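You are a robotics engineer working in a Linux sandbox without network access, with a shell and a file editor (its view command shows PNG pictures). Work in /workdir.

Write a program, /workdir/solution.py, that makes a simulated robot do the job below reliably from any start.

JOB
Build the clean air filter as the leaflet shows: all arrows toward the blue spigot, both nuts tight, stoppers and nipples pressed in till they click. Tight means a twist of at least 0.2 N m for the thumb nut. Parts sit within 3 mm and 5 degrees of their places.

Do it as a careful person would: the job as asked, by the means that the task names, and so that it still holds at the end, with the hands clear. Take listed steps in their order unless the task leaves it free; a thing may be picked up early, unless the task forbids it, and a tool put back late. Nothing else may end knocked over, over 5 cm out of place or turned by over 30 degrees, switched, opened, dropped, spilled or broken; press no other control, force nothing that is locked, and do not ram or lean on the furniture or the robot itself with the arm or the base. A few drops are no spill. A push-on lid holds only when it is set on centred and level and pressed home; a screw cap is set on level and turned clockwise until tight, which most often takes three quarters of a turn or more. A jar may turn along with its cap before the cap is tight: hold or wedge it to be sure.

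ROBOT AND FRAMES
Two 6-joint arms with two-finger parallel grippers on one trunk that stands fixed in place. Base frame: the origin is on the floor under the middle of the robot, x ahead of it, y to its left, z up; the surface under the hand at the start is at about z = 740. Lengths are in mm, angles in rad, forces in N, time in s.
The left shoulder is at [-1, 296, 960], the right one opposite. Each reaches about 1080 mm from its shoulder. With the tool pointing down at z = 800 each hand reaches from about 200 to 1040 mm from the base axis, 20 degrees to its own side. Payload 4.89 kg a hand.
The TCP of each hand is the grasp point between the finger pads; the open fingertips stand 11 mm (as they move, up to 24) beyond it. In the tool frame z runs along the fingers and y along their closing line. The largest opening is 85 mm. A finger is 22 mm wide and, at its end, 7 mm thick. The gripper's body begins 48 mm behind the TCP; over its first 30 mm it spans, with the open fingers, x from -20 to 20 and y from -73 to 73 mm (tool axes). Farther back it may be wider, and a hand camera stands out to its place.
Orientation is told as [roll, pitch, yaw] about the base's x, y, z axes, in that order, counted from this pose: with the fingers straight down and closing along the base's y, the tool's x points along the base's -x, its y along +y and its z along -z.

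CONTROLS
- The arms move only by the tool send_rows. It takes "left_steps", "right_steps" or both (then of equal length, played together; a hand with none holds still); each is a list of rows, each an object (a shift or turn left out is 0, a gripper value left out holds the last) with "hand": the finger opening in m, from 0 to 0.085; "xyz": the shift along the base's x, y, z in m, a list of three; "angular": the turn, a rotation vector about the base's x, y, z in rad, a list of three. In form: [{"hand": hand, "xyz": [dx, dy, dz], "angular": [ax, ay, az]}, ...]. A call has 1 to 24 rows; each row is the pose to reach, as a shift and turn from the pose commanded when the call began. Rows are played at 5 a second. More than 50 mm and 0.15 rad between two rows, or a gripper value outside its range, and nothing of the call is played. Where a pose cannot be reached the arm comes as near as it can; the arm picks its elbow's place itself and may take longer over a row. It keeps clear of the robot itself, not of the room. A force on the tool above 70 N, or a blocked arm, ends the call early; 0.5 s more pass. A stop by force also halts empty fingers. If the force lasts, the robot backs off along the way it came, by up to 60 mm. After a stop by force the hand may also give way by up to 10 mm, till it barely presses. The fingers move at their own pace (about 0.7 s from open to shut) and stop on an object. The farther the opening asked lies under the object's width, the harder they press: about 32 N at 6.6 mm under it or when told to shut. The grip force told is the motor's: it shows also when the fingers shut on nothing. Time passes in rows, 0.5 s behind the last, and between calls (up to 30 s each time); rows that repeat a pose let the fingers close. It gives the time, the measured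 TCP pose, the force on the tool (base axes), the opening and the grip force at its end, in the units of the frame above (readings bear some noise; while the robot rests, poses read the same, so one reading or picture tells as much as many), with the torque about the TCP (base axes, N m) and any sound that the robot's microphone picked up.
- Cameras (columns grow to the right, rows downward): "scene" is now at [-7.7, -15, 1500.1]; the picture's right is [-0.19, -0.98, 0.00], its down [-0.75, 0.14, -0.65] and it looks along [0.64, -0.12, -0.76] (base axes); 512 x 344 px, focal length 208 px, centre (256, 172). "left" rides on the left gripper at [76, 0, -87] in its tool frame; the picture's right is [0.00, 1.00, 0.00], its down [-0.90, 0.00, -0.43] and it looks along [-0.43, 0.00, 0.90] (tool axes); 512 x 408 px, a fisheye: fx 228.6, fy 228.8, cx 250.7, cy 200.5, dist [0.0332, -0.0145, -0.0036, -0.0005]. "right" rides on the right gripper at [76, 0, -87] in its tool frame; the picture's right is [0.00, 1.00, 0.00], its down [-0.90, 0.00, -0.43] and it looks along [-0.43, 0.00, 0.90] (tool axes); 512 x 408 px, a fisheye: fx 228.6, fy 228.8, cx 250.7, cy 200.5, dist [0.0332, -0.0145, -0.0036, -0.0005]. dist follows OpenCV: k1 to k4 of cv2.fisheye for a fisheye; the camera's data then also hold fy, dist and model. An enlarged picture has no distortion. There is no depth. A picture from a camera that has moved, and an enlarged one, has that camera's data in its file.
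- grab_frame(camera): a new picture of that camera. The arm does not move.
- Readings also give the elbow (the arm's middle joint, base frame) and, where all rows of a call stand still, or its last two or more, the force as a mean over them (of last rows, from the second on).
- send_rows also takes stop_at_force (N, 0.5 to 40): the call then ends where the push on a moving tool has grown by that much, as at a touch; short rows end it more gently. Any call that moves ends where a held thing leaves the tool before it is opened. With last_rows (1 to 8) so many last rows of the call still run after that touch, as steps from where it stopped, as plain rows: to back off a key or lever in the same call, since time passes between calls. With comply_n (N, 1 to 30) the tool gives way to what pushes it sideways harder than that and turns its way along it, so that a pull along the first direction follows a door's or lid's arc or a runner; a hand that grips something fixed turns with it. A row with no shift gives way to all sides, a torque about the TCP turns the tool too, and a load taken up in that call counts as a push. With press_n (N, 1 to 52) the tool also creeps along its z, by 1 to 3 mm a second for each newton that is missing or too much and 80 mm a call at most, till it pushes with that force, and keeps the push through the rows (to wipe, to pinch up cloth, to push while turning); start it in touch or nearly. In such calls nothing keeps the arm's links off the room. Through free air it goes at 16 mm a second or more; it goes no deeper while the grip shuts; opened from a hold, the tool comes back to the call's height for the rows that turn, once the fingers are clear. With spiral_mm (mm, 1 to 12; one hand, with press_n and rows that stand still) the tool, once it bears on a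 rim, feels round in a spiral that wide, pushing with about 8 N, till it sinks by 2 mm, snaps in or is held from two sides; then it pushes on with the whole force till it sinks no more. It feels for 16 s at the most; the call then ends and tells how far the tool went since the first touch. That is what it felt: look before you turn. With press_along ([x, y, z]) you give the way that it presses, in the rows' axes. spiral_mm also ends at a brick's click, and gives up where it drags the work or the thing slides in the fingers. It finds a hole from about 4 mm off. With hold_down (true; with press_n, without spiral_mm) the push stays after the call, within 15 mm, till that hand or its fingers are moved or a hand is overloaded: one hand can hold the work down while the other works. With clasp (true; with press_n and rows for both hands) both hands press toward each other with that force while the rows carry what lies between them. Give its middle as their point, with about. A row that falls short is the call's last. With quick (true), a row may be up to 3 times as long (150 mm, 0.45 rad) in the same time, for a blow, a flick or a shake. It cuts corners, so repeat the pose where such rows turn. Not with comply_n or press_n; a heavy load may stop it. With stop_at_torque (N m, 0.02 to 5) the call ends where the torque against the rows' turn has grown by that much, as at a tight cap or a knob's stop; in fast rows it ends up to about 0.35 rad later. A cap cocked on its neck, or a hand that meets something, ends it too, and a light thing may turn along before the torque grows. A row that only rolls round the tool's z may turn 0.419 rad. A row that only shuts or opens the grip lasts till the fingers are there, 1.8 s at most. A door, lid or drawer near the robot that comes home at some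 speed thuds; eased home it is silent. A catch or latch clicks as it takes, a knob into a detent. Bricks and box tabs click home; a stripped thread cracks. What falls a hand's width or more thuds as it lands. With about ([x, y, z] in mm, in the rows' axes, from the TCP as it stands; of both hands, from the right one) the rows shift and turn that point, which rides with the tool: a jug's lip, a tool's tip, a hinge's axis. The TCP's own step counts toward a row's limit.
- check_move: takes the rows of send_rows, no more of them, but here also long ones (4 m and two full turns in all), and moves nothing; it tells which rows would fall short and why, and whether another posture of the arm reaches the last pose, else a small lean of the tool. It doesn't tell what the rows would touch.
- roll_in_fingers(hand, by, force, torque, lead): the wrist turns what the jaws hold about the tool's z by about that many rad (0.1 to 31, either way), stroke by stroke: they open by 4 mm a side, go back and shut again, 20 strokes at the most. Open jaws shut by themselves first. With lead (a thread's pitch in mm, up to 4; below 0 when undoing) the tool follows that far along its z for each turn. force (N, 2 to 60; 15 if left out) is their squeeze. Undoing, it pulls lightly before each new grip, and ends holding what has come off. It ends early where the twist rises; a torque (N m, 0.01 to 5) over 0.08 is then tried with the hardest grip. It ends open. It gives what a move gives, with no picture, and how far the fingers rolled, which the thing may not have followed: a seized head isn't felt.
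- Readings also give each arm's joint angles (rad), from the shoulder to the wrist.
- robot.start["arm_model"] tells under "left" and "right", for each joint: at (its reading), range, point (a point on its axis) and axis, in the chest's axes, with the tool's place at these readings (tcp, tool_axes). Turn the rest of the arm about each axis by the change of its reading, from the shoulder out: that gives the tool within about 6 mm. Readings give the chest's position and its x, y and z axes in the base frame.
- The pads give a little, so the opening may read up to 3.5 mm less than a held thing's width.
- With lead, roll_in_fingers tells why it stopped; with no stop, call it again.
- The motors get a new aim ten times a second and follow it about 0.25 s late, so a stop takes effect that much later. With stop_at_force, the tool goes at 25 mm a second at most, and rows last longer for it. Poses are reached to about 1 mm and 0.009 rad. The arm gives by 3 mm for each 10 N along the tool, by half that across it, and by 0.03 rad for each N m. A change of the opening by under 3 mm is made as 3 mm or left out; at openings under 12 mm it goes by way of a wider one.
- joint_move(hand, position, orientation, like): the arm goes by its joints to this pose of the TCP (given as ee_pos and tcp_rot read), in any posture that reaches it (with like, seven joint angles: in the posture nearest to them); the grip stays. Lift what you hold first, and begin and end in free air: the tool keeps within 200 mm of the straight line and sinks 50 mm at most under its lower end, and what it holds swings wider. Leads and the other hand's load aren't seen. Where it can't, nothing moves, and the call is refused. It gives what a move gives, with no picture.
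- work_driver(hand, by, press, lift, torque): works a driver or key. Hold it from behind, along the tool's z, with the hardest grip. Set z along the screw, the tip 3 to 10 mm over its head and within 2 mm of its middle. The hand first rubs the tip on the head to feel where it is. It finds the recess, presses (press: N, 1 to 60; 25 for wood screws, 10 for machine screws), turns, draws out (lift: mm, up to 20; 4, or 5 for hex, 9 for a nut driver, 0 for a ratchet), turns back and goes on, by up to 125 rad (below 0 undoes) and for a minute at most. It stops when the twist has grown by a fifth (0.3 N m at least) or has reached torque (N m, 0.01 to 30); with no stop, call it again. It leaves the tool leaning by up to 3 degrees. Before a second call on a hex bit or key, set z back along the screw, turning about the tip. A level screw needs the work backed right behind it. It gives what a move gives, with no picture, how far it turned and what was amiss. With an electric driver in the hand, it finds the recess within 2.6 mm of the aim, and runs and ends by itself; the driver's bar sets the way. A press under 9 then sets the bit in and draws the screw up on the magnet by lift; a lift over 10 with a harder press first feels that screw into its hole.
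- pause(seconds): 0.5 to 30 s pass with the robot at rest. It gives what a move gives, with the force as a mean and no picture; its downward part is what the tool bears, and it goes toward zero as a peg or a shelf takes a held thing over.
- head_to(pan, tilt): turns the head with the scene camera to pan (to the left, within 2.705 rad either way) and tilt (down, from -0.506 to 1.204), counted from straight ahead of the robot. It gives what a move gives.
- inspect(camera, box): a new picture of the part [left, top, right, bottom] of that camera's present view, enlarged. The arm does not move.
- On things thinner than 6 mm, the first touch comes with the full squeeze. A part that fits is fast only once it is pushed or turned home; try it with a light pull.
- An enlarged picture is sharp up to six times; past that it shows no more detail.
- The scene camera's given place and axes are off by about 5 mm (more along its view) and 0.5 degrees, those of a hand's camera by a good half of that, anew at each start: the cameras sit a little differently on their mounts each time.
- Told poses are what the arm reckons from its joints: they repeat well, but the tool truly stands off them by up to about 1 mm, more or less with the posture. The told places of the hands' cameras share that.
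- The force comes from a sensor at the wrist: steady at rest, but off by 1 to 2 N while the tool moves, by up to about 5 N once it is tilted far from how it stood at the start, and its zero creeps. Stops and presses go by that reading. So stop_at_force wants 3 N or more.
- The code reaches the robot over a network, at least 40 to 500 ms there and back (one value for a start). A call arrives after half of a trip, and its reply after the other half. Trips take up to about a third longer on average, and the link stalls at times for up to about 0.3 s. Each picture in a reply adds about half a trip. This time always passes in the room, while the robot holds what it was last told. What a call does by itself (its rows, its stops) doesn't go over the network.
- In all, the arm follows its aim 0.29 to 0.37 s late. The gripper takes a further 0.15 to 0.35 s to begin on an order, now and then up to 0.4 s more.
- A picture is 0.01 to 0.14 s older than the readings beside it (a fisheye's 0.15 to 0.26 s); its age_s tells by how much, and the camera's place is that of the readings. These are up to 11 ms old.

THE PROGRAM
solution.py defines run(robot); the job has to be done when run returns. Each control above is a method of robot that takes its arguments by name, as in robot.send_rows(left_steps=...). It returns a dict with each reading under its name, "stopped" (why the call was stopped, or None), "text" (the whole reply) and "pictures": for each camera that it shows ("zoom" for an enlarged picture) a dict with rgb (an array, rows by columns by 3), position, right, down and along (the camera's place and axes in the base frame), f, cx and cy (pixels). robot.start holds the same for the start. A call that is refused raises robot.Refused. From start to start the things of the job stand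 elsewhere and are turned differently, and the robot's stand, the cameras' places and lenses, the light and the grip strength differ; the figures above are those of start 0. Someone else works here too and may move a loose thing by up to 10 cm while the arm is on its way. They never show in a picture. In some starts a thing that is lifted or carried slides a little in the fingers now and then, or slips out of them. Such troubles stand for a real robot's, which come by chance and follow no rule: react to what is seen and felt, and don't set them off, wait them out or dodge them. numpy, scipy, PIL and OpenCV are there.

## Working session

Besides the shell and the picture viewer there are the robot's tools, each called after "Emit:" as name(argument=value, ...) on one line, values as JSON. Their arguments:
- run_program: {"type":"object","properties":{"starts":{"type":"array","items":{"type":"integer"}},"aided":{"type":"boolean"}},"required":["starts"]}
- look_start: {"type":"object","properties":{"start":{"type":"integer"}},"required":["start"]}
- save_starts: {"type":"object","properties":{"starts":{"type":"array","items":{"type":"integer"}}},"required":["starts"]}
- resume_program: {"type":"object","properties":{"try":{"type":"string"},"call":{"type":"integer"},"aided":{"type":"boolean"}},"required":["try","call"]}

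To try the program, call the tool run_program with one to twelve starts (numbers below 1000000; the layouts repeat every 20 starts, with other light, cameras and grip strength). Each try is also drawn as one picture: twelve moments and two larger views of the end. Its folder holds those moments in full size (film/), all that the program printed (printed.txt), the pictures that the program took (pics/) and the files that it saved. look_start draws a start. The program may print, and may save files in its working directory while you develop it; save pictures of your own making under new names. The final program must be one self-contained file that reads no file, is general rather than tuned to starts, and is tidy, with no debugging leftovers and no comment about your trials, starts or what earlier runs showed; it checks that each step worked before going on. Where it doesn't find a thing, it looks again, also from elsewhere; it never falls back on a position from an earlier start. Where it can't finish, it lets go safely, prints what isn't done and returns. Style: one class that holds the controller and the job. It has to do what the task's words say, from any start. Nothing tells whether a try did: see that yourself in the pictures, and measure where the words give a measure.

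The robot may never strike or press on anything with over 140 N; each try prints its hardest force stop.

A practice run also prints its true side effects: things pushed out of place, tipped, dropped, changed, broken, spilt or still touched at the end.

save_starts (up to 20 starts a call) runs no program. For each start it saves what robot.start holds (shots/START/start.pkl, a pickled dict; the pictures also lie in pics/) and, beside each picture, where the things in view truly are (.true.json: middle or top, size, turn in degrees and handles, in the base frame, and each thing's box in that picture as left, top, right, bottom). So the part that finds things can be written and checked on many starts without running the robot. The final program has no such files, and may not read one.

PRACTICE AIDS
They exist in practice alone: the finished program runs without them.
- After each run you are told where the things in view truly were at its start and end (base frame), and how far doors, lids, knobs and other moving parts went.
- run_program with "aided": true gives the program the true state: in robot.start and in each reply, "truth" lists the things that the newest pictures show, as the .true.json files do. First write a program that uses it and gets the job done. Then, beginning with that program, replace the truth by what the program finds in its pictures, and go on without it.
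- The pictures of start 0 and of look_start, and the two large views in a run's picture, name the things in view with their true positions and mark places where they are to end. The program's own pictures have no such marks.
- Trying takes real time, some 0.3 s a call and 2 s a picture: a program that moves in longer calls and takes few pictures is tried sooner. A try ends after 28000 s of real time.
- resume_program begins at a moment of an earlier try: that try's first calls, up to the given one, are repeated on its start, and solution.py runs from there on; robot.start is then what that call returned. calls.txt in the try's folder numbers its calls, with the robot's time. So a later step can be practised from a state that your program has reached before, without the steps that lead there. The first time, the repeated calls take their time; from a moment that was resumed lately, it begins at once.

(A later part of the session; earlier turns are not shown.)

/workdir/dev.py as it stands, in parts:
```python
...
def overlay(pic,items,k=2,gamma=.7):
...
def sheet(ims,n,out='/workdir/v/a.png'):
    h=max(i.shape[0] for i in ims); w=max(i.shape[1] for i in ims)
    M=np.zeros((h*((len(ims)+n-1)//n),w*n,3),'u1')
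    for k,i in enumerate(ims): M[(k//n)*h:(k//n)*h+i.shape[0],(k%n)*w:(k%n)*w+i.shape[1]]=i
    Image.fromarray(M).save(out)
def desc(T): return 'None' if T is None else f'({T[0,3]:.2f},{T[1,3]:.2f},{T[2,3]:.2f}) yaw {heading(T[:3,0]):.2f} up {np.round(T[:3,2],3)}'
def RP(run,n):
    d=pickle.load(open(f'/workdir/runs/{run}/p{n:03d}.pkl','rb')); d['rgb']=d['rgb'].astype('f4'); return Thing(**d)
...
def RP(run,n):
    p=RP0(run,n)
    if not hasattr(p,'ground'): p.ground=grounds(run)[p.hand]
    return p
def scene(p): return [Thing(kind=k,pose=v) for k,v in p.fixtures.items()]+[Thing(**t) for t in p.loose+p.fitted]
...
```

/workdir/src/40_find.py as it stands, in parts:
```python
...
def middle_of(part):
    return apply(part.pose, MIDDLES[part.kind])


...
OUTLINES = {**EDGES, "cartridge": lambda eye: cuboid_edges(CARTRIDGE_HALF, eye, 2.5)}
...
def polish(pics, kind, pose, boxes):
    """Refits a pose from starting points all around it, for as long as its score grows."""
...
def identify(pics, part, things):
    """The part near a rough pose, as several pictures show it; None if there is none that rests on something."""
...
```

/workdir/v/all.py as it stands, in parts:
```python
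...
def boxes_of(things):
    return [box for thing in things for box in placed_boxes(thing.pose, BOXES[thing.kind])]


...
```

```bash
cd /workdir && for s in 717 704; do echo == $s; awk '/INJECT/{f=1} f' runs/018_start$s/log.txt | grep -E "INJECT|PLAN|TROUBLE|SURVEY t|examine|confirm|grasp " | cut -c1-230 | head -48; done
```

```text
== 717
INJECT cartridge row 17/38 tool (650.0,14.1,912.9) yaw 95.2 up [-0. -0. -1.]
TROUBLE [45] #144 t323.9 absolute cartridge: the held thing left the tool (injected); tool (650.0,14.1,912.9) yaw 95.2 up [-0. -0. -1.] w 0.0
  [56] #167 t406 examine cartridge 0.93 d [ 0.07 -0.37 -0.17] r [-28.88  -7.06 177.51] (654.7,-33.3,752.2) yaw 14.8 up [ 0.13 -0.99 -0.02]
SURVEY t 405.6 [56] cover 485,-136 1.00; flow st 648,245 0.92; safety  562,-479 0.86; stopper 477,93 0.87; stopper 673,-389 0.87; stopper 590,59 0.85; thumb n 517,-432 0.84; thumb n 564,176 0.83; red nip 529,-364 0.82; blue ni 532
  [60] #176 t440 examine cartridge 0.93 d [ 0.13 -0.01  0.01] r [-0.11  0.   -0.12] (654.9,-33.3,752.2) yaw 14.0 up [ 0.13 -0.99 -0.02]
PLAN absolute cartridge at [654.85 -33.27 752.23] up [ 0.13 -0.99 -0.02] left w60.0 o74.0 tilt 50>50 cam low cost 15.0 relay [794.43 227.36 767.5 ] 0.8s #176
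  [61] #180 t464 confirm cartridge fill 1.00 [ 0.13 -0.13   nan   nan] 0.85 d [0.55 0.6  0.  ] r [-0.    0.    0.06] 
  [61] #185 t475 grasp cartridge 60.00 d [-0.32 -0.21  0.07] r [-0.09 -0.04 -0.42] 
  [66] #203 t525 examine cartridge 0.87 d [-2.7  -0.29 -2.66] r [ -0.05 -90.    -0.05] (791.7,227.1,764.8) yaw 89.9 up [-0. -0. -1.]
PLAN absolute cartridge at [791.73 227.08 764.84] up [-0. -0. -1.] left w55.0 o69.0 tilt 50>40 cam high cost 14.1 relay [794.43 227.36 748.  ] 2.2s #203
  [67] #205 t537 confirm cartridge fill 1.00 [ 0.14 -0.13   nan   nan] 0.76 d [-0.52  0.72  0.  ] r [-0.   0.  -0.5] 
  [67] #210 t547 grasp cartridge 60.00 d [-0.46 -0.31  0.5 ] r [ 0.08  0.26 -0.03] 
  [72] #226 t584 examine cartridge 0.97 d [ 0.31 -3.69 -0.13] r [ -0.     0.   -90.03] (794.7,223.7,747.9) yaw -62.3 up [ 1. -0.  0.]
PLAN absolute cartridge at [794.74 223.68 747.87] up [ 1. -0.  0.] left w60.0 o74.0 tilt 40>50 cam low cost 12.5 relay [794.43 227.36 767.5 ] 1.0s #226
  [73] #229 t603 confirm cartridge fill 1.00 [ 0.13 -0.13   nan   nan] 0.85 d [-0.32  0.89  0.  ] r [-0.   -0.    0.05] 
  [73] #232 t611 grasp cartridge 60.00 d [ 0.88 -0.46  0.19] r [-0.06 -0.09  0.01] 
  [78] #251 t660 examine cartridge 0.86 d [-3.49 -8.84 -2.34] r [ -0.19 -90.    -0.19] (790.9,218.5,765.2) yaw 89.8 up [ 0. -0. -1.]
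PLAN absolute cartridge at [790.94 218.53 765.16] up [ 0. -0. -1.] left w55.0 o69.0 tilt 50>40 cam high cost 14.1 relay [794.43 227.36 748.  ] 1.8s #251
  [79] #253 t672 confirm cartridge fill 1.00 [ 0.14 -0.14   nan   nan] 0.75 d [-0.43  0.35  0.  ] r [ 0.   -0.   -0.51] 
  [79] #256 t680 grasp cartridge 60.00 d [ 0.19 -0.59  0.68] r [-0.21  0.   -0.04] 
  [84] #272 t717 examine cartridge 0.97 d [-2.47 -8.53 -0.29] r [ -0.     0.   -88.73] (792.0,218.8,747.7) yaw 29.3 up [1.   0.02 0.  ]
PLAN absolute cartridge at [791.96 218.83 747.71] up [1.   0.02 0.  ] left w60.0 o74.0 tilt 40>50 cam low cost 12.5 relay [794.43 227.36 767.5 ] 1.0s #272
  [85] #275 t736 confirm cartridge fill 1.00 [ 0.14 -0.12   nan   nan] 0.92 d [-0.23  1.06  0.  ] r [-0.   -0.    0.12] 
  [85] #280 t747 grasp cartridge 60.00 d [ 0.46  0.01 -0.36] r [ 0.28 -0.08  0.01] 
  [90] #297 t792 examine cartridge 0.87 d [-3.18  1.92 -2.64] r [  0.12 -90.     0.12] (791.3,229.3,764.9) yaw 90.2 up [-0. -0. -1.]
PLAN absolute cartridge at [791.25 229.28 764.86] up [-0. -0. -1.] left w55.0 o69.0 tilt 50>40 cam high cost 14.1 relay [794.43 227.36 748.  ] 1.8s #297
  [91] #299 t806 confirm cartridge fill 1.00 [ 0.14 -0.13   nan   nan] 0.78 d [-0.47  0.92  0.  ] r [ 0.   -0.   -0.47] 
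  [91] #302 t813 grasp cartridge 60.00 d [ 0.   -0.31 -0.13] r [-0.21 -0.18 -0.24] 
  [96] #318 t851 examine cartridge 0.97 d [-1.34 -3.15 -0.33] r [ -0.     0.   -89.98] (793.1,224.2,747.7) yaw -47.3 up [1. 0. 0.]
PLAN absolute cartridge at [793.09 224.21 747.67] up [1. 0. 0.] left w60.0 o74.0 tilt 40>50 cam low cost 12.5 relay [794.43 227.36 767.5 ] 1.0s #318
  [97] #321 t870 confirm cartridge fill 1.00 [ 0.13 -0.13   nan   nan] 0.91 d [-0.26  0.62  0.  ] r [-0.   -0.    0.07] 
  [97] #326 t881 grasp cartridge 60.00 d [-0.54 -0.03  0.38] r [-0.18 -0.18  0.09] 
  [102] #343 t927 examine cartridge 0.87 d [-1.81 -2.64 -2.54] r [  0.19 -90.     0.19] (792.6,224.7,765.0) yaw 90.2 up [ 0.  0. -1.]
PLAN absolute cartridge at [792.63 224.73 764.96] up [ 0.  0. -1.] left w55.0 o69.0 tilt 50>40 cam high cost 14.1 relay [794.43 227.36 748.  ] 1.5s #343
  [103] #345 t939 confirm cartridge fill 1.00 [ 0.13 -0.13   nan   nan] 0.76 d [-0.35  0.97  0.  ] r [-0.   -0.   -0.47] 
  [103] #348 t946 grasp cartridge 60.00 d [-0.12 -0.1   0.38] r [ 0.08  0.26 -0.08] 
  [108] #364 t983 examine cartridge 0.97 d [-1.25 -5.2  -0.15] r [ -0.     0.   -86.32] (793.2,222.2,747.8) yaw -131.9 up [1.   0.06 0.  ]
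PLAN absolute cartridge at [793.18 222.16 747.85] up [1.   0.06 0.  ] left w60.0 o74.0 tilt 40>50 cam low cost 12.5 relay [794.43 227.36 767.5 ] 1.1s #364
  [109] #367 t1001 confirm cartridge fill 1.00 [ 0.13 -0.12   nan   nan] 0.82 d [-0.32  1.05  0.  ] r [-0.    0.    0.27] 
  [109] #371 t1011 grasp cartridge 60.00 d [-0.68 -0.41 -0.09] r [-0.01  0.09  0.23] 
  [114] #388 t1056 examine cartridge 0.86 d [-1.62 -2.11 -2.51] r [ -0.03 -90.    -0.03] (792.8,225.3,765.0) yaw 90.0 up [ 0. -0. -1.]
PLAN absolute cartridge at [792.81 225.25 764.99] up [ 0. -0. -1.] left w55.0 o69.0 tilt 50>40 cam high cost 14.1 relay [794.43 227.36 748.  ] 1.6s #388
  [115] #390 t1068 confirm cartridge fill 1.00 [ 0.13 -0.13   nan   nan] 0.77 d [-0.71  0.96  0.  ] r [-0.   -0.   -0.38] 
  [115] #395 t1078 grasp cartridge 60.00 d [ 0.51 -0.73  0.05] r [-0.21  0.19  0.02] 
  [120] #413 t1118 examine cartridge 0.97 d [-1.35 -7.08 -0.07] r [ -0.     0.   -88.21] (793.1,220.3,747.9) yaw -176.5 up [ 1.    0.03 -0.  ]
PLAN absolute cartridge at [793.09 220.29 747.93] up [ 1.    0.03 -0.  ] left w60.0 o74.0 tilt 40>50 cam low cost 12.5 relay [794.43 227.36 767.5 ] 0.9s #413
  [121] #416 t1137 confirm cartridge fill 1.00 [ 0.13 -0.13   nan   nan] 0.77 d [-0.28  0.7   0.  ] r [0.   0.   0.12] 
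  [121] #421 t1148 grasp cartridge 60.00 d [ 0.39  0.32 -0.07] r [-0.01  0.18 -0.34] 
== 704
INJECT cartridge row 12/23 tool (708.4,-55.6,917.2) yaw 151.2 up [ 0.16 -0.04 -0.99]
TROUBLE [26] #70 t155.4 mesh guard: the held thing left the tool (injected); tool (708.4,-55.6,917.2) yaw 151.2 up [ 0.16 -0.04 -0.99] w 0.0
  [37] #95 t238 examine cartridge 0.78 d [-0.02 -3.17 -2.22] r [ 88.76 -14.88  -0.52] (676.3,-176.1,764.7) yaw 170.2 up [ 0. -0. -1.]
SURVEY t 237.6 [37] cover 535,-161 1.00; flow st 839,-179 0.88; safety  857,-343 0.87; medium  701,-408 0.85; carbon  692,-484 0.83; coarse  561,196 0.79; absolut 942,330 0.77; fine ca 482,72 0.73; stopper 691,-336 0.84; stopper 6
  [41] #106 t273 examine cartridge 0.00 d [0. 0. 0.] r [0. 0. 0.] (676.3,-176.1,764.7) yaw 170.2 up [ 0. -0. -1.]
PLAN mesh guard at [ 676.29 -176.13  764.67] up [ 0. -0. -1.] left w55.0 o69.0 tilt 50>40 cam high cost 15.1 relay [850.88 246.43 748.  ] 1.9s #106
  [42] #109 t291 confirm cartridge fill 1.00 [ 0.1 -0.1  nan  nan] 0.72 d [ 1.44 -0.5   0.  ] r [ 0.   -0.   -0.04] 
  [42] #112 t298 grasp cartridge 59.90 d [ 0.54 -0.26  0.27] r [ 0.04 -0.2  -0.11] 
  [47] #129 t331 examine cartridge 0.00 d [0. 0. 0.] r [0. 0. 0.] (850.9,246.4,748.0) yaw -153.4 up [0. 1. 0.]
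PLAN mesh guard at [850.88 246.43 748.  ] up [0. 1. 0.] left w55.0 o69.0 tilt 40>50 cam low cost 12.5 relay [850.88 246.43 770.  ] 0.2s #129
  [48] #131 t344 confirm cartridge fill 1.00 [ 0.11 -0.1    nan   nan] 0.50 d [0.75 1.49 0.  ] r [ 0.   -0.   -0.02] 
TROUBLE [49] #134 t349.2 mesh guard: the fingers met something on their way down; tool (853.3,249.7,769.5) yaw -90.0 up [ 0.01 -0.65 -0.76] w 68.8
  [60] #157 t428 examine cartridge 0.70 d [ 1.93 -1.6  -1.82] r [  4.16   4.3  -89.58] (850.0,243.4,746.2) yaw 91.1 up [ 1. -0. -0.]
SURVEY t 427.7 [60] cover 535,-161 1.00; flow st 839,-179 0.88; safety  857,-343 0.87; medium  701,-408 0.85; carbon  692,-484 0.83; absolut 942,329 0.82; coarse  561,196 0.79; fine ca 482,72 0.73; stopper 691,-336 0.84; stopper 6
  [64] #166 t457 examine cartridge 0.68 d [-1.87 -3.31  2.22] r [ 124.6  -124.53   -5.98] (848.1,240.1,748.4) yaw 72.2 up [ 0. -1. -0.]
PLAN mesh guard at [848.14 240.13 748.37] up [ 0. -1. -0.] left w55.0 o69.0 tilt 40>50 cam low cost 12.5 relay [850.88 246.43 770.  ] 0.3s #166
  [65] #169 t475 confirm cartridge fill 1.00 [ 0.05 -0.02   nan   nan] 0.69 d [ 3.16 -1.85  0.  ] r [-0.   -0.    0.11] 
  [65] #172 t483 grasp cartridge 59.90 d [0.59 0.19 0.84] r [-0.01 -0.09 -0.05] 
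  [70] #191 t526 examine cartridge 0.87 d [-3.96 -0.54 -4.59] r [-180.      0.95    0.  ] (846.9,245.9,765.4) yaw 89.4 up [ 0.  0. -1.]
PLAN mesh guard at [846.93 245.89 765.41] up [ 0.  0. -1.] left w55.0 o69.0 tilt 50>40 cam high cost 14.1 relay [850.88 246.43 748.  ] 1.0s #191
  [71] #193 t536 confirm cartridge fill 1.00 [ 0.12 -0.09   nan   nan] 0.87 d [-0.    0.67  0.  ] r [ 0.   -0.    0.53] 
  [71] #198 t545 grasp cartridge 59.90 d [-0.   -0.27  0.33] r [ 0.08  0.07 -0.06] 
  [76] #215 t580 examine cartridge 0.00 d [0. 0. 0.] r [0. 0. 0.] (850.9,246.4,748.0) yaw 90.0 up [0. 1. 0.]
PLAN mesh guard at [850.88 246.43 748.  ] up [0. 1. 0.] left w55.0 o69.0 tilt 40>50 cam low cost 13.5 relay [850.88 246.43 770.  ] 0.2s #215
  [77] #217 t592 confirm cartridge fill 1.00 [ 0.11 -0.1    nan   nan] 0.51 d [1.15 0.28 0.  ] r [0. 0. 0.] 
  [77] #220 t599 grasp cartridge 59.90 d [ 1.27 -0.01  2.51] r [ 0.18 -0.09 -0.2 ] 
  [82] #238 t637 examine cartridge 0.87 d [ 0.43 -0.29 -4.4 ] r [   0.1 -180.    -0. ] (851.3,246.1,765.6) yaw 90.1 up [-0. -0. -1.]
PLAN mesh guard at [851.31 246.13 765.6 ] up [-0. -0. -1.] left w55.0 o69.0 tilt 50>40 cam high cost 14.1 relay [850.88 246.43 748.  ] 0.8s #238
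  [83] #240 t648 confirm cartridge fill 1.00 [ 0.11 -0.1    nan   nan] 0.94 d [ 4.12 -0.04  0.  ] r [ 0.   -0.    0.46] 
PLAN mesh guard at [855.43 246.09 765.6 ] up [-0. -0. -1.] left w55.0 o69.0 tilt 50>40 cam high cost 14.1 relay [850.88 246.43 748.  ] 0.7s #240
  [84] #242 t651 confirm cartridge fill 1.00 [ 0.11 -0.09   nan   nan] 0.86 d [0.04 0.79 0.  ] r [-0.    0.   -0.24] 
  [84] #245 t658 grasp cartridge 59.90 d [-0.25 -0.6   0.44] r [ 0.02  0.15 -0.11] 
  [89] #263 t694 examine cartridge 0.70 d [-2.16 -6.88  1.08] r [180.     0.11   0.  ] (848.7,239.6,749.1) yaw 166.6 up [ 0. -1. -0.]
PLAN mesh guard at [848.72 239.55 749.08] up [ 0. -1. -0.] left w55.0 o69.0 tilt 40>50 cam low cost 12.5 relay [850.88 246.43 770.  ] 0.2s #263
  [90] #266 t712 confirm cartridge fill 1.00 [ 0.12 -0.08   nan   nan] 0.65 d [0.17 1.63 0.  ] r [-0.   -0.    0.11] 
  [90] #269 t719 grasp cartridge 59.90 d [ 0.31 -0.21 -0.77] r [ 0.11 -0.09 -0.38] 
  [95] #286 t761 examine cartridge 0.88 d [-1.91 -9.23 -4.59] r [180.    -0.47  -0.  ] (849.0,237.2,765.4) yaw 89.7 up [ 0. -0. -1.]
PLAN mesh guard at [848.97 237.2  765.41] up [ 0. -0. -1.] left w55.0 o69.0 tilt 50>40 cam high cost 14.1 relay [850.88 246.43 748.  ] 0.8s #286
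  [96] #288 t770 confirm cartridge fill 1.00 [ 0.12 -0.08   nan   nan] 0.79 d [-0.    0.43  0.  ] r [0.   0.   0.35] 
  [96] #293 t779 grasp cartridge 59.90 d [ 0.02 -0.74  0.73] r [ 0.31 -0.07 -0.13] 
  [101] #311 t815 examine cartridge 0.64 d [-3.04 -7.69  0.4 ] r [180.    0.7  -0. ] (847.8,238.7,748.4) yaw 8.6 up [ 0.01 -1.    0.  ]
PLAN mesh guard at [850.88 246.43 748.  ] up [0. 1. 0.] left w55.0 o69.0 tilt 40>50 cam low cost 13.5 relay [850.88 246.43 770.  ] 0.2s #311
  [102] #313 t827 confirm cartridge fill 1.00 [ 0.12 -0.1    nan   nan] 0.48 d [0.62 0.06 0.  ] r [-0.    0.    0.32] 
TROUBLE [103] #317 t833.3 mesh guard: the fingers met something on their way down; tool (852.4,259.2,766.7) yaw -89.5 up [ 0.01 -0.64 -0.77] w 68.8
  [114] #340 t912 examine cartridge 0.72 d [ 0.18 -2.54 -2.19] r [-1.81  0.57 -0.56] (849.9,242.2,745.8) yaw 96.7 up [ 1.   -0.   -0.01]
SURVEY t 912.1 [114] cover 535,-161 1.00; flow st 839,-179 0.88; safety  857,-343 0.87; medium  701,-408 0.85; carbon  692,-484 0.83; absolut 942,329 0.82; coarse  561,196 0.79; fine ca 482,72 0.73; stopper 691,-336 0.84; stopper 
  [118] #349 t941 examine cartridge 0.69 d [-0.39 -0.71  3.15] r [-5.35 -0.62 -0.12] (849.5,241.5,748.9) yaw -135.5 up [ 1.   -0.01 -0.  ]
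PLAN mesh guard at [849.55 241.46 748.95] up [ 1. -0. -0.] left w60.0 o74.0 tilt 40>50 cam low cost 12.5 relay [850.88 246.43 767.5 ] 1.0s #349
```

```bash
cd /workdir && cat > t33.py <<'E'
from dev import *
import sys
run=sys.argv[1]; n=int(sys.argv[2])
pics=[RP(run,i) for i in range(n-3,n+1)]
things=scene(pics[-1]); 
part=min([t for t in things if t.kind=='cartridge'],key=lambda t:np.linalg.norm(middle_of(t)-pics[-1].point))
things=[t for t in things if t is not part]
print(desc(part.pose))
opaque=boxes_of(t for t in things if t.kind!='cover')
f=identify(pics,part,things); print(f and (desc(f.pose),f.score))
p2,s2=polish(pics,'cartridge',part.pose,opaque); print(desc(p2),s2)
ims=[overlay(p,[],1) for p in pics]+[overlay(p,[(OUTLINES['cartridge'],f.pose if f else None)],1) for p in pics]+[overlay(p,[(OUTLINES['cartridge'],p2)],1) for p in pics]
print(ims[0].shape)
sheet([cv2.resize(i,(400,400)) for i in ims],4)
E
python3 t33.py 018_start717 66
```

```text
(794.43,227.36,767.50) yaw 90.00 up [-1.  0.  0.]
('(791.73,227.08,764.84) yaw 89.94 up [-0. -0. -1.]', np.float64(0.8723649858103003))
(794.15,227.03,767.26) yaw 89.93 up [-1.    0.   -0.01] 0.7319658407216514
(512, 512, 3)
```

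View /workdir/v/a.png

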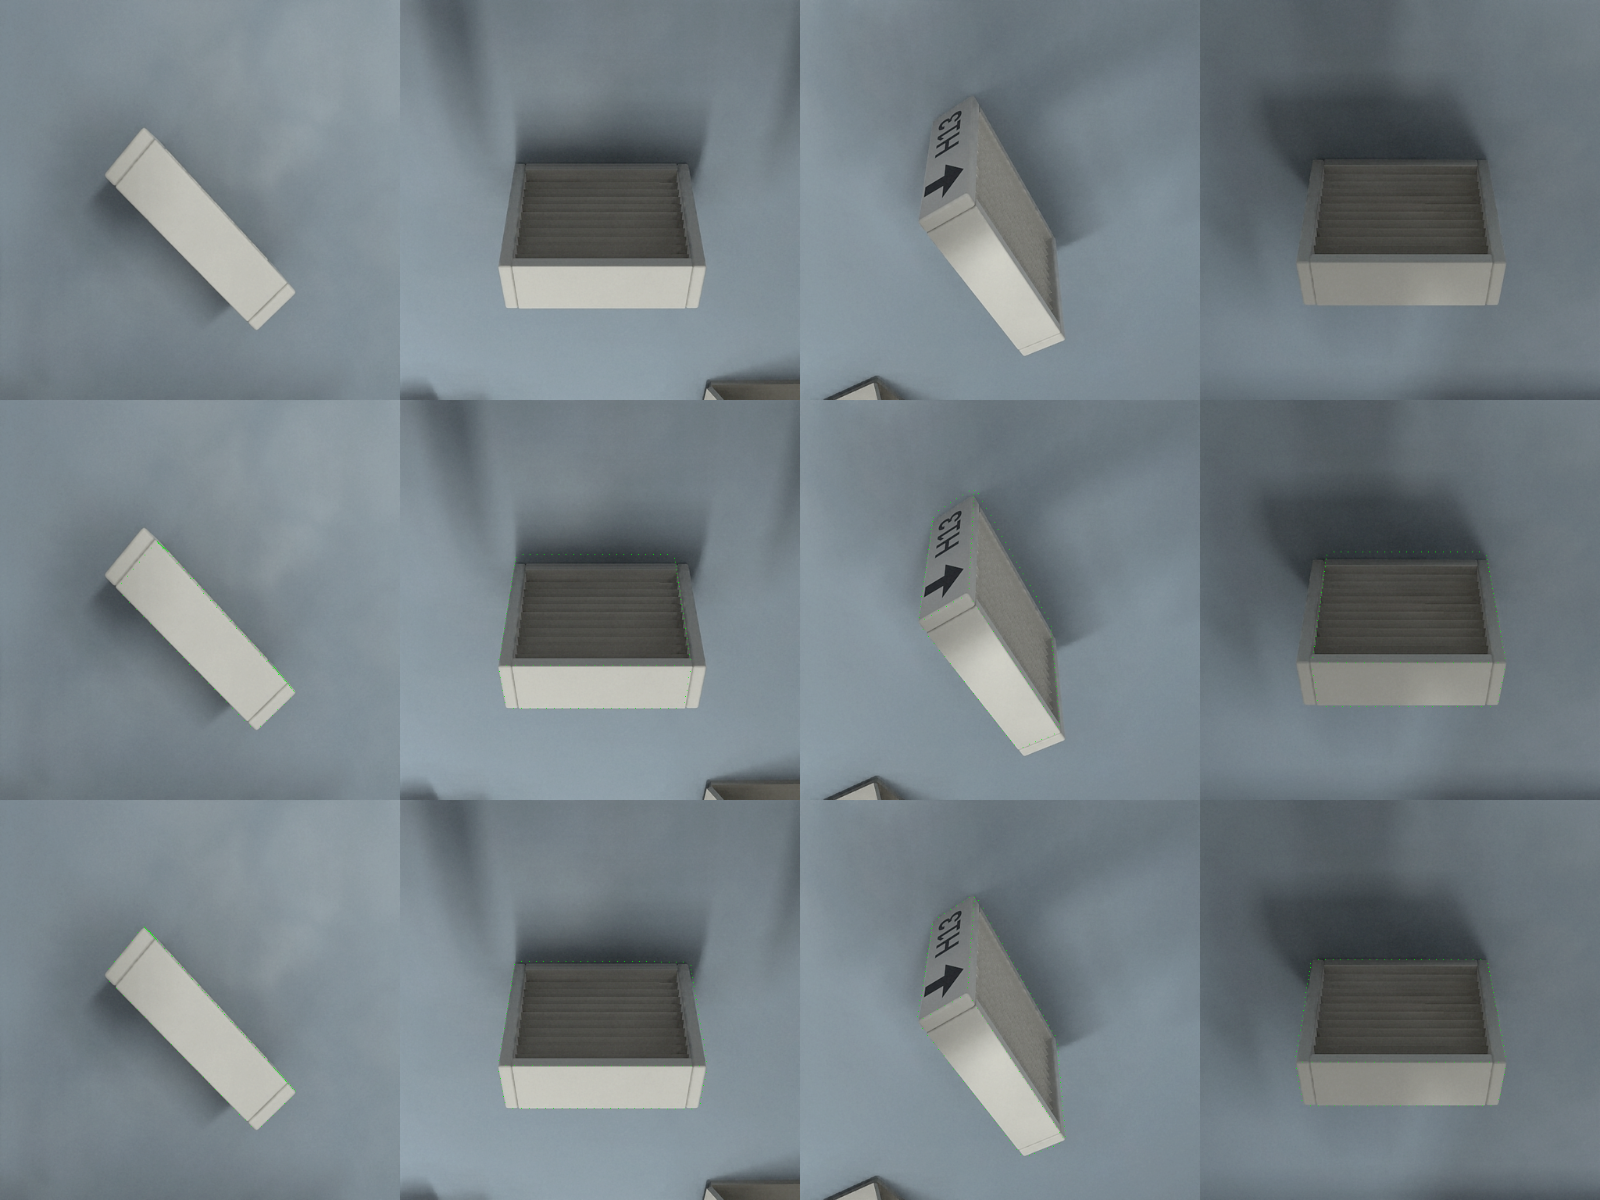

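```bash
cd /workdir && python3 t33.py 018_start704 76; cat src/30_vision.py | sed -n 1,198p
```

```text
(850.88,246.43,748.00) yaw 90.00 up [0. 1. 0.]
None
(850.13,242.97,737.91) yaw 84.93 up [0.   1.   0.03] 0.5508635192189822
(512, 512, 3)
# ---------------------------------------------------------------- pictures

def project(pic, points):
    """The pixels at which points of the base frame show in a picture."""
    c = (points - pic.pose[:3, 3]) @ pic.pose[:3, :3]
    if pic.dist is None:
        scale = 1 / np.maximum(c[..., 2], 1.0)
    else:
        r = np.maximum(np.hypot(c[..., 0], c[..., 1]), 1e-9)
        theta = np.minimum(np.arctan2(r, c[..., 2]), 1.4)
        scale = theta * np.polyval([*pic.dist[::-1], 1], theta ** 2) / r
    return c[..., :2] * scale[..., None] * pic.focal + pic.centre


def in_view(pic, points, boxes=()):
    """Which points fall inside the picture and are hidden neither by the hand nor by the boxes."""
    uv, eye = project(pic, points), pic.pose[:3, 3]
    inside = ((uv > 3) & (uv < np.array(pic.rgb.shape[1::-1]) - 4)).all(-1)
    inside &= unit(points - eye) @ pic.pose[:3, 2] > 0.48
    return inside & ~hidden(points, eye, [*pic.hand_boxes, *boxes])


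def sample(image, uv):
    flat = uv.reshape(-1, 2).astype(np.float32)
    rows = np.resize(flat, (len(flat) // 1024 + 1, 1024, 2))
    values = cv2.remap(image, rows, None, cv2.INTER_LINEAR)
    return values.reshape(-1, *image.shape[2:])[:len(flat)].reshape(*uv.shape[:-1], *image.shape[2:])


def colours_at(pic, points):
    return sample(pic.rgb, project(pic, points))


def edge_field(rgb, blur):
    """For each pixel the strength (0 to 1) of a sharp edge, as a vector at twice the angle of its normal."""
    smooth = cv2.GaussianBlur(rgb, (0, 0), blur)
    gx, gy = cv2.Scharr(smooth, -1, 1, 0, scale=1 / 32), cv2.Scharr(smooth, -1, 0, 1, scale=1 / 32)
    doubled = np.stack([(gx * gx - gy * gy).sum(-1), 2 * (gx * gy).sum(-1)], -1)
    power = np.linalg.norm(doubled, axis=-1) + 1e-6
    strength = np.sqrt(power)
    noise = 2.5 * np.median(strength[smooth.sum(-1) > 20]) + 0.2
    window = np.ones((2 * round(1.5 * blur) + 1,) * 2, np.uint8)
    wide = np.ones((2 * round(4 * blur) + 1,) * 2, np.uint8)
    ridge = strength - cv2.morphologyEx(strength, cv2.MORPH_OPEN, wide)
    peak = cv2.GaussianBlur(cv2.dilate(ridge, window), (0, 0), blur)
    return doubled * (ridge / (peak + noise) / power)[..., None]


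def edge_response(pic, uv, normals, blur=1.0):
    if blur not in pic.fields:
        pic.fields[blur] = edge_field(pic.rgb, blur)
    field = sample(pic.fields[blur], uv)
    nx, ny = normals[..., 0], normals[..., 1]
    return field[..., 0] * (nx * nx - ny * ny) + field[..., 1] * 2 * nx * ny


def visible_edges(pic, edges, pose, boxes=()):
    rows = edges(apply(inv(pose), pic.pose[:3, 3]))
    return rows[in_view(pic, apply(pose, rows[:, :3]), boxes)]


def draw_edges(pic, rows, poses):
    """Pixels and normals of model edges, for one pose or a stack of poses."""
    turned = np.swapaxes(poses[..., :3, :3], -1, -2)
    points = rows[:, :3] @ turned + poses[..., None, :3, 3]
    uv = project(pic, points)
    along = unit(project(pic, points + 0.2 * rows[:, 3:] @ turned) - uv)
    return uv, along[..., ::-1] * [1, -1]


def nearest_edges(pic, uv, normals, reach):
    """For each point, the offset along its normal to the most likely edge, and that edge's strength."""
    offsets = np.arange(-np.ceil(2 * reach) - 1, np.ceil(2 * reach) + 1.5)
    response = edge_response(pic, uv[:, None] + offsets[:, None] * normals[:, None], normals[:, None])
    left, mid, right = response[:, :-2], response[:, 1:-1], response[:, 2:]
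    peaks = np.where((mid >= left) & (mid > right), np.maximum(mid, 0), 0)
    i, k = np.arange(len(uv)), (peaks * np.exp(-0.5 * (offsets[1:-1] / reach) ** 2)).argmax(1)
    bend = np.minimum(left[i, k] - 2 * mid[i, k] + right[i, k], -1e-6)
    return offsets[1:-1][k] + np.clip(0.5 * (left[i, k] - right[i, k]) / bend, -1, 1), peaks[i, k]


def adjust(pics, draw, spread, reach):
    """Finds the parameters that lay draw(parameters) on the pictures' edges; spread is their prior deviation.

    Returns them and the share of the drawn edges that the pictures confirm.
    """
    spread = np.asarray(spread, float)
    free, x = np.flatnonzero(spread), np.zeros(len(spread))
    for reach in np.geomspace(max(reach, 1.5), 1.5, 7):
        drawn = draw(x)
        uv, normals = (np.vstack(column) for column in zip(*drawn))
        found = [nearest_edges(pic, *d, reach) for pic, d in zip(pics, drawn)]
        offset, strength = (np.concatenate(column) for column in zip(*found))
        moved = [np.vstack([d[0] for d in draw(x + 0.01 * np.eye(len(x))[i])]) for i in free]
        slope = np.stack([((m - uv) * normals).sum(1) / 0.01 for m in moved], 1)
        step, prior = np.zeros(len(free)), spread[free] ** -2.0
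        for _ in range(6):
            weight = 0.3 * strength ** 2 / (1 + ((offset - slope @ step) / reach) ** 2) ** 2
            step = np.linalg.solve(slope.T * weight @ slope + np.diag(prior), slope.T @ (weight * offset) - prior * x[free])
        x[free] += step
    return x, float(np.mean(np.minimum(strength / 0.4, 1) * np.exp(-0.5 * ((offset - slope @ step) / 1.3) ** 2)))


FLAT = (10, 10, 0, 0, 0, 10)


def fit(pics, edges, pose, spread=FLAT, reach=2.0, axes=np.eye(3), boxes=()):
    """Refines a pose that is right to about reach mm. Returns it and its score from 0 to 1."""
    seen = [(pic, visible_edges(pic, edges, pose, boxes)) for pic in pics]
    seen = [(pic, rows) for pic, rows in seen if len(rows) > 15]
    if not seen:
        return pose, 0.0
    pixels = max(reach * pic.focal[0] / distance(pic.pose, pose) for pic, _ in seen)
    step, score = adjust([pic for pic, _ in seen],
                         lambda x: [draw_edges(pic, rows, nudged(pose, x, axes)) for pic, rows in seen], spread, pixels)
    return nudged(pose, step, axes), score


def best_of(pics, edges, pose, steps, blur, axes=np.eye(3), boxes=()):
    """Of the poses that the steps lead to, the one whose edges the pictures show best, and how well."""
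    poses = np.array([nudged(pose, np.array(step, float), axes) for step in steps])
    total, count = np.zeros(len(poses)), 50 * len(pics)
    for pic in pics:
        rows = visible_edges(pic, edges, pose, boxes)
        if len(rows):
            rows = rows[::len(rows) // 150 + 1]
            total, count = total + edge_response(pic, *draw_edges(pic, rows, poses), blur).sum(1), count + len(rows)
    return poses[total.argmax()], total.max() / count


def track(pics, edges, pose, limits, axes=np.eye(3), boxes=()):
    """Like fit, for a pose that may be off by up to the limits. Where these are wide, a grid is searched first."""
    lines = [np.linspace(-limit, limit, 2 * round(limit / step) + 1) if limit > 4 else [0]
             for limit, step in zip(limits, (1.5, 1.5, 1.5, 4, 4, 4))]
    guess, _ = best_of(pics, edges, pose, list(product(*lines)), 2.0, axes, boxes)
    near, far = (fit(pics, edges, start, np.divide(limits, 3), 1.5, axes, boxes) for start in (pose, guess))
    return far if far[1] > near[1] + 0.05 else near


def plane_grid(middle, radius, z, res):
    steps = np.arange(-radius, radius, res)
    ys, xs = np.meshgrid(steps, steps, indexing="ij")
    return np.stack([middle[0] + xs, middle[1] + ys, 0 * xs + z], -1)


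def plane_edges(pics, middle, radius, z, res, boxes=()):
    """The edges that the pictures show on the level plane at z, as complex numbers on a grid."""
    grid = plane_grid(middle, radius, z, res)
    field, views = np.zeros(grid.shape[:2], np.complex64), np.zeros(grid.shape[:2], np.float32)
    for pic in pics:
        coarse = in_view(pic, grid[2::4, 2::4], boxes).astype(np.uint8)
        seen = cv2.erode(cv2.resize(coarse, grid.shape[:2], interpolation=cv2.INTER_NEAREST), np.ones((3, 3)))
        if seen.sum() > 100:
            pixel = abs(pic.pose[2, 3] - z) / pic.focal[0]
            image = sample(cv2.GaussianBlur(pic.rgb, (0, 0), max(0.4 * res / pixel, 0.3)), project(pic, grid))
            field += edge_field(image, 1.0) @ [1, 1j] * seen
            views += seen
    return Thing(grid=grid, res=res, field=field / np.maximum(views, 1))


def match(plane, rows, yaws, count):
    """Searches a plane for a flat edge pattern. Returns up to count poses with their scores, the best first."""
    side, res = len(plane.grid), plane.res
    size = fft.next_fast_len(side + int(np.abs(rows[:, :2]).max() * 1.2 / res))
    spectrum = fft.fft2(plane.field, (size, size))
    best, best_yaw = np.zeros((side, side), np.float32), np.zeros((side, side))
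    for yaw in yaws:
        spin = np.exp(1j * np.radians(yaw))
        where, along = (rows[:, 0] + 1j * rows[:, 1]) * spin / res, (rows[:, 3] + 1j * rows[:, 4]) * spin
        pattern = np.zeros((size, size), np.complex64)
        np.add.at(pattern, (np.rint(where.imag).astype(int), np.rint(where.real).astype(int)), -along ** 2 / len(rows))
        score = fft.ifft2(spectrum * fft.fft2(pattern).conj()).real[:side, :side]
        best_yaw[score > best] = yaw
        best = np.maximum(best, score)
    peaks = np.argwhere((best == cv2.dilate(best, np.ones((2 * round(5 / res) + 1,) * 2))) & (best > 0.1))
    peaks = sorted(map(tuple, peaks), key=lambda peak: -best[peak])[:count]
    return [(shift(*plane.grid[peak]) @ turn(Z, best_yaw[peak]), best[peak]) for peak in peaks]


def picture_of(shot, mount=np.eye(4), tool=None, opening=85):
    """A camera's picture, with the camera's pose corrected by the error of its mount."""
    pose = shift(*shot["position"])
    pose[:3, :3] = Rotation.from_matrix(np.stack([shot["right"], shot["down"], shot["along"]], 1)).as_matrix()
    hand = [] if tool is None else placed_boxes(tool, finger_boxes(opening) + PALM_BOXES)
    dist = shot.get("dist")
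    return Thing(rgb=shot["rgb"].astype(np.float32), pose=pose @ mount, dist=dist, fields={},
                 focal=np.array([shot["f"], shot.get("fy", shot["f"])]),
                 centre=np.array([shot["cx"], shot["cy"]]) - (0.5 if dist is None else 0.7),
                 hand_boxes=swollen(hand, 0.8))


def locate(pics, edges, middle, radius, z, res, yaws):
    """The pose and the score of the best fit of a level, flat edge model anywhere around the middle."""
    rows = edges(500 * Z)
    guesses = match(plane_edges(pics, middle, radius, z, res), rows[rows[:, 2] == 0], yaws, 4)
    return max((fit(pics, edges, guess, reach=2.5 * res) for guess, _ in guesses), key=lambda f: f[1], default=(None, 0.0))
```

View /workdir/v/a.png

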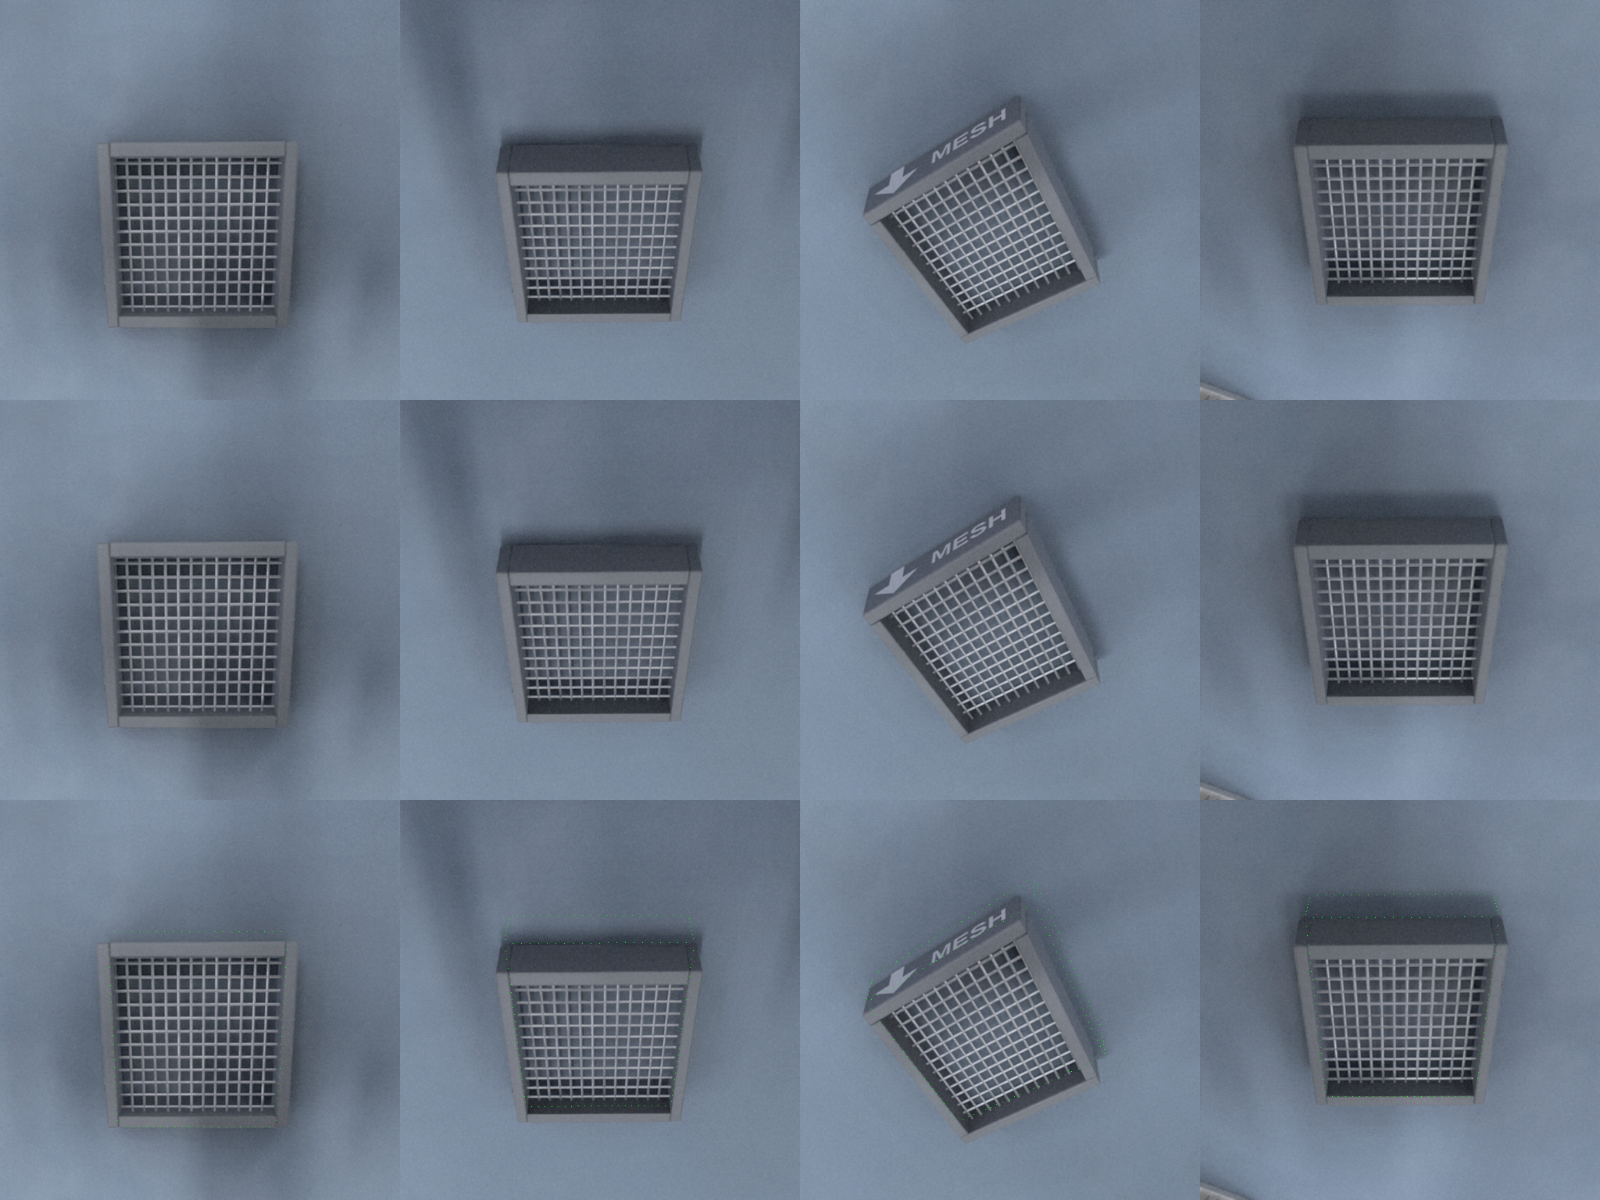

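```bash
cd /workdir && cat t28.py; grep -c "examine cartridge" runs/01[3-8]_*/log.txt | grep -v ":0"; grep -n "opaque\|OUTLINES" src/*.py | cut -c1-150
```

```text
# identify on recorded close views
from t15 import *
import sys
def cases(g):
  for run,n,l in recs('examine',g):
    w=l.split(); kind=w[4]; m=re.search(r'\(([-\d.]+),([-\d.]+),([-\d.]+)\) yaw ([-\d.]+) up \[(.*?)\]',l)
    up=unit(np.array([float(x) for x in m.group(5).split()])); yaw=float(m.group(4))
    pics=[p for p in (RP(run,k) for k in range(n-3,n+1)) if p.radius in (35,58,60)]
    if not pics: continue
    T=swung(np.eye(4),Z if up[2]>-.99 else unit(Z+X*.01),up)
    if kind=='cartridge': T=min((T@turn(Z,a) for a in range(360)),key=lambda Q:abs((heading(Q[:3,0])-yaw+180)%360-180))
    T=shift(*pics[-1].point)@T@inv(shift(*MIDDLES[kind]))
    things=[t for t in scene(pics[0]) if t.kind!=kind or np.linalg.norm(middle_of(t)-pics[-1].point)>3]
    yield run,n,kind,float(w[5]),pics,T,things
if __name__=='__main__':
  part=int(sys.argv[2]); out=[]
  for i,(run,n,kind,was,pics,T,things) in enumerate(cases(sys.argv[1])):
    if i%2!=part: continue
    row=[]
    for f in (1,.65) if kind!='cartridge' else (1,):
        r=identify([shrink(p,f) for p in pics],Thing(kind=kind,pose=T),things); row.append(r)
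    print(run[3:],n,kind,len(pics),'was',was,'now',[r and round(r.score,2) for r in row],r and desc(r.pose),flush=True)
    out.append((run,n,kind,r.pose if r else T,r and r.score))
  pickle.dump(out,open(f'v/exam{part}.pkl','wb'))
runs/014_start309/log.txt:4
runs/014_start319/log.txt:4
runs/015_start404/log.txt:1
runs/015_start405/log.txt:1
runs/015_start408/log.txt:1
runs/015_start412/log.txt:1
runs/015_start418/log.txt:2
runs/016_start502/log.txt:1
runs/016_start506/log.txt:2
runs/017_start612/log.txt:1
runs/017_start616/log.txt:3
runs/018_start702/log.txt:4
runs/018_start704/log.txt:15
runs/018_start709/log.txt:3
runs/018_start711/log.txt:3
runs/018_start713/log.txt:5
runs/018_start714/log.txt:3
runs/018_start715/log.txt:3
runs/018_start717/log.txt:14
src/40_find.py:204:OUTLINES = {**EDGES, "cartridge": lambda eye: cuboid_edges(CARTRIDGE_HALF, eye, 2.5)}
src/40_find.py:229:            rows = turned_edges(OUTLINES[step.kind], side, 330)
src/40_find.py:239:    pose, score = fit(pics, OUTLINES[kind], pose, np.repeat([spread, 1.5 * spread], 3), reach, boxes=boxes)
src/40_find.py:259:    opaque = boxes_of(thing for thing in things if thing.kind != "cover")
src/40_find.py:264:        pose, support = best_of(pics, OUTLINES[kind], pose, [(*ray * d, 0, 0, 0) for d in range(-span, span + 1, 3)], 3.0, boxes=op
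src/40_find.py:267:    fits = [refit(pics, kind, pose, opaque, 4.0) for pose, _ in sorted(rough, key=lambda r: -r[1])[:50]]
src/40_find.py:292:    kind, boxes, opaque = part.kind, boxes_of(things), boxes_of(thing for thing in things if thing.kind != "cover")
src/40_find.py:299:    starts = [best_of(pics, OUTLINES[kind], start, steps, 3.0, boxes=opaque)[0] for start in attitudes(kind, part.pose)]
src/40_find.py:300:    fits = [refit(pics, kind, start, opaque, 3.0) for start in (part.pose, *starts)]
src/40_find.py:301:    for pose in likeliest([polish(pics, kind, pose, opaque) for pose in likeliest(fits, 3)], 1):
src/40_find.py:302:        score = np.mean(sorted(refit([pic], kind, pose, opaque, 1.0, 0.7)[1] for pic in pics)[-3:])
src/40_find.py:303:        pose = levelled(kind, right_way_round(pics, pose, opaque) if kind == "cartridge" else pose)
src/40_find.py:305:        views = sorted(pics, key=lambda pic: -in_view(pic, points, swollen(opaque, -3)).mean() - 0.3 * facing(pic, pose, [Z], Z))
src/60_job.py:93:        opaque = [part for part in self.fitted if part.kind in PROFILES]
src/60_job.py:95:            opaque.append(Thing(kind=step.kind, pose=self.tool(hand) @ self.held.grip))
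src/60_job.py:96:        pose, score = track([pic], EDGES[mark.kind], mark.pose, (6, 6, 0, 0, 0, 1), boxes=boxes_of(opaque))
```

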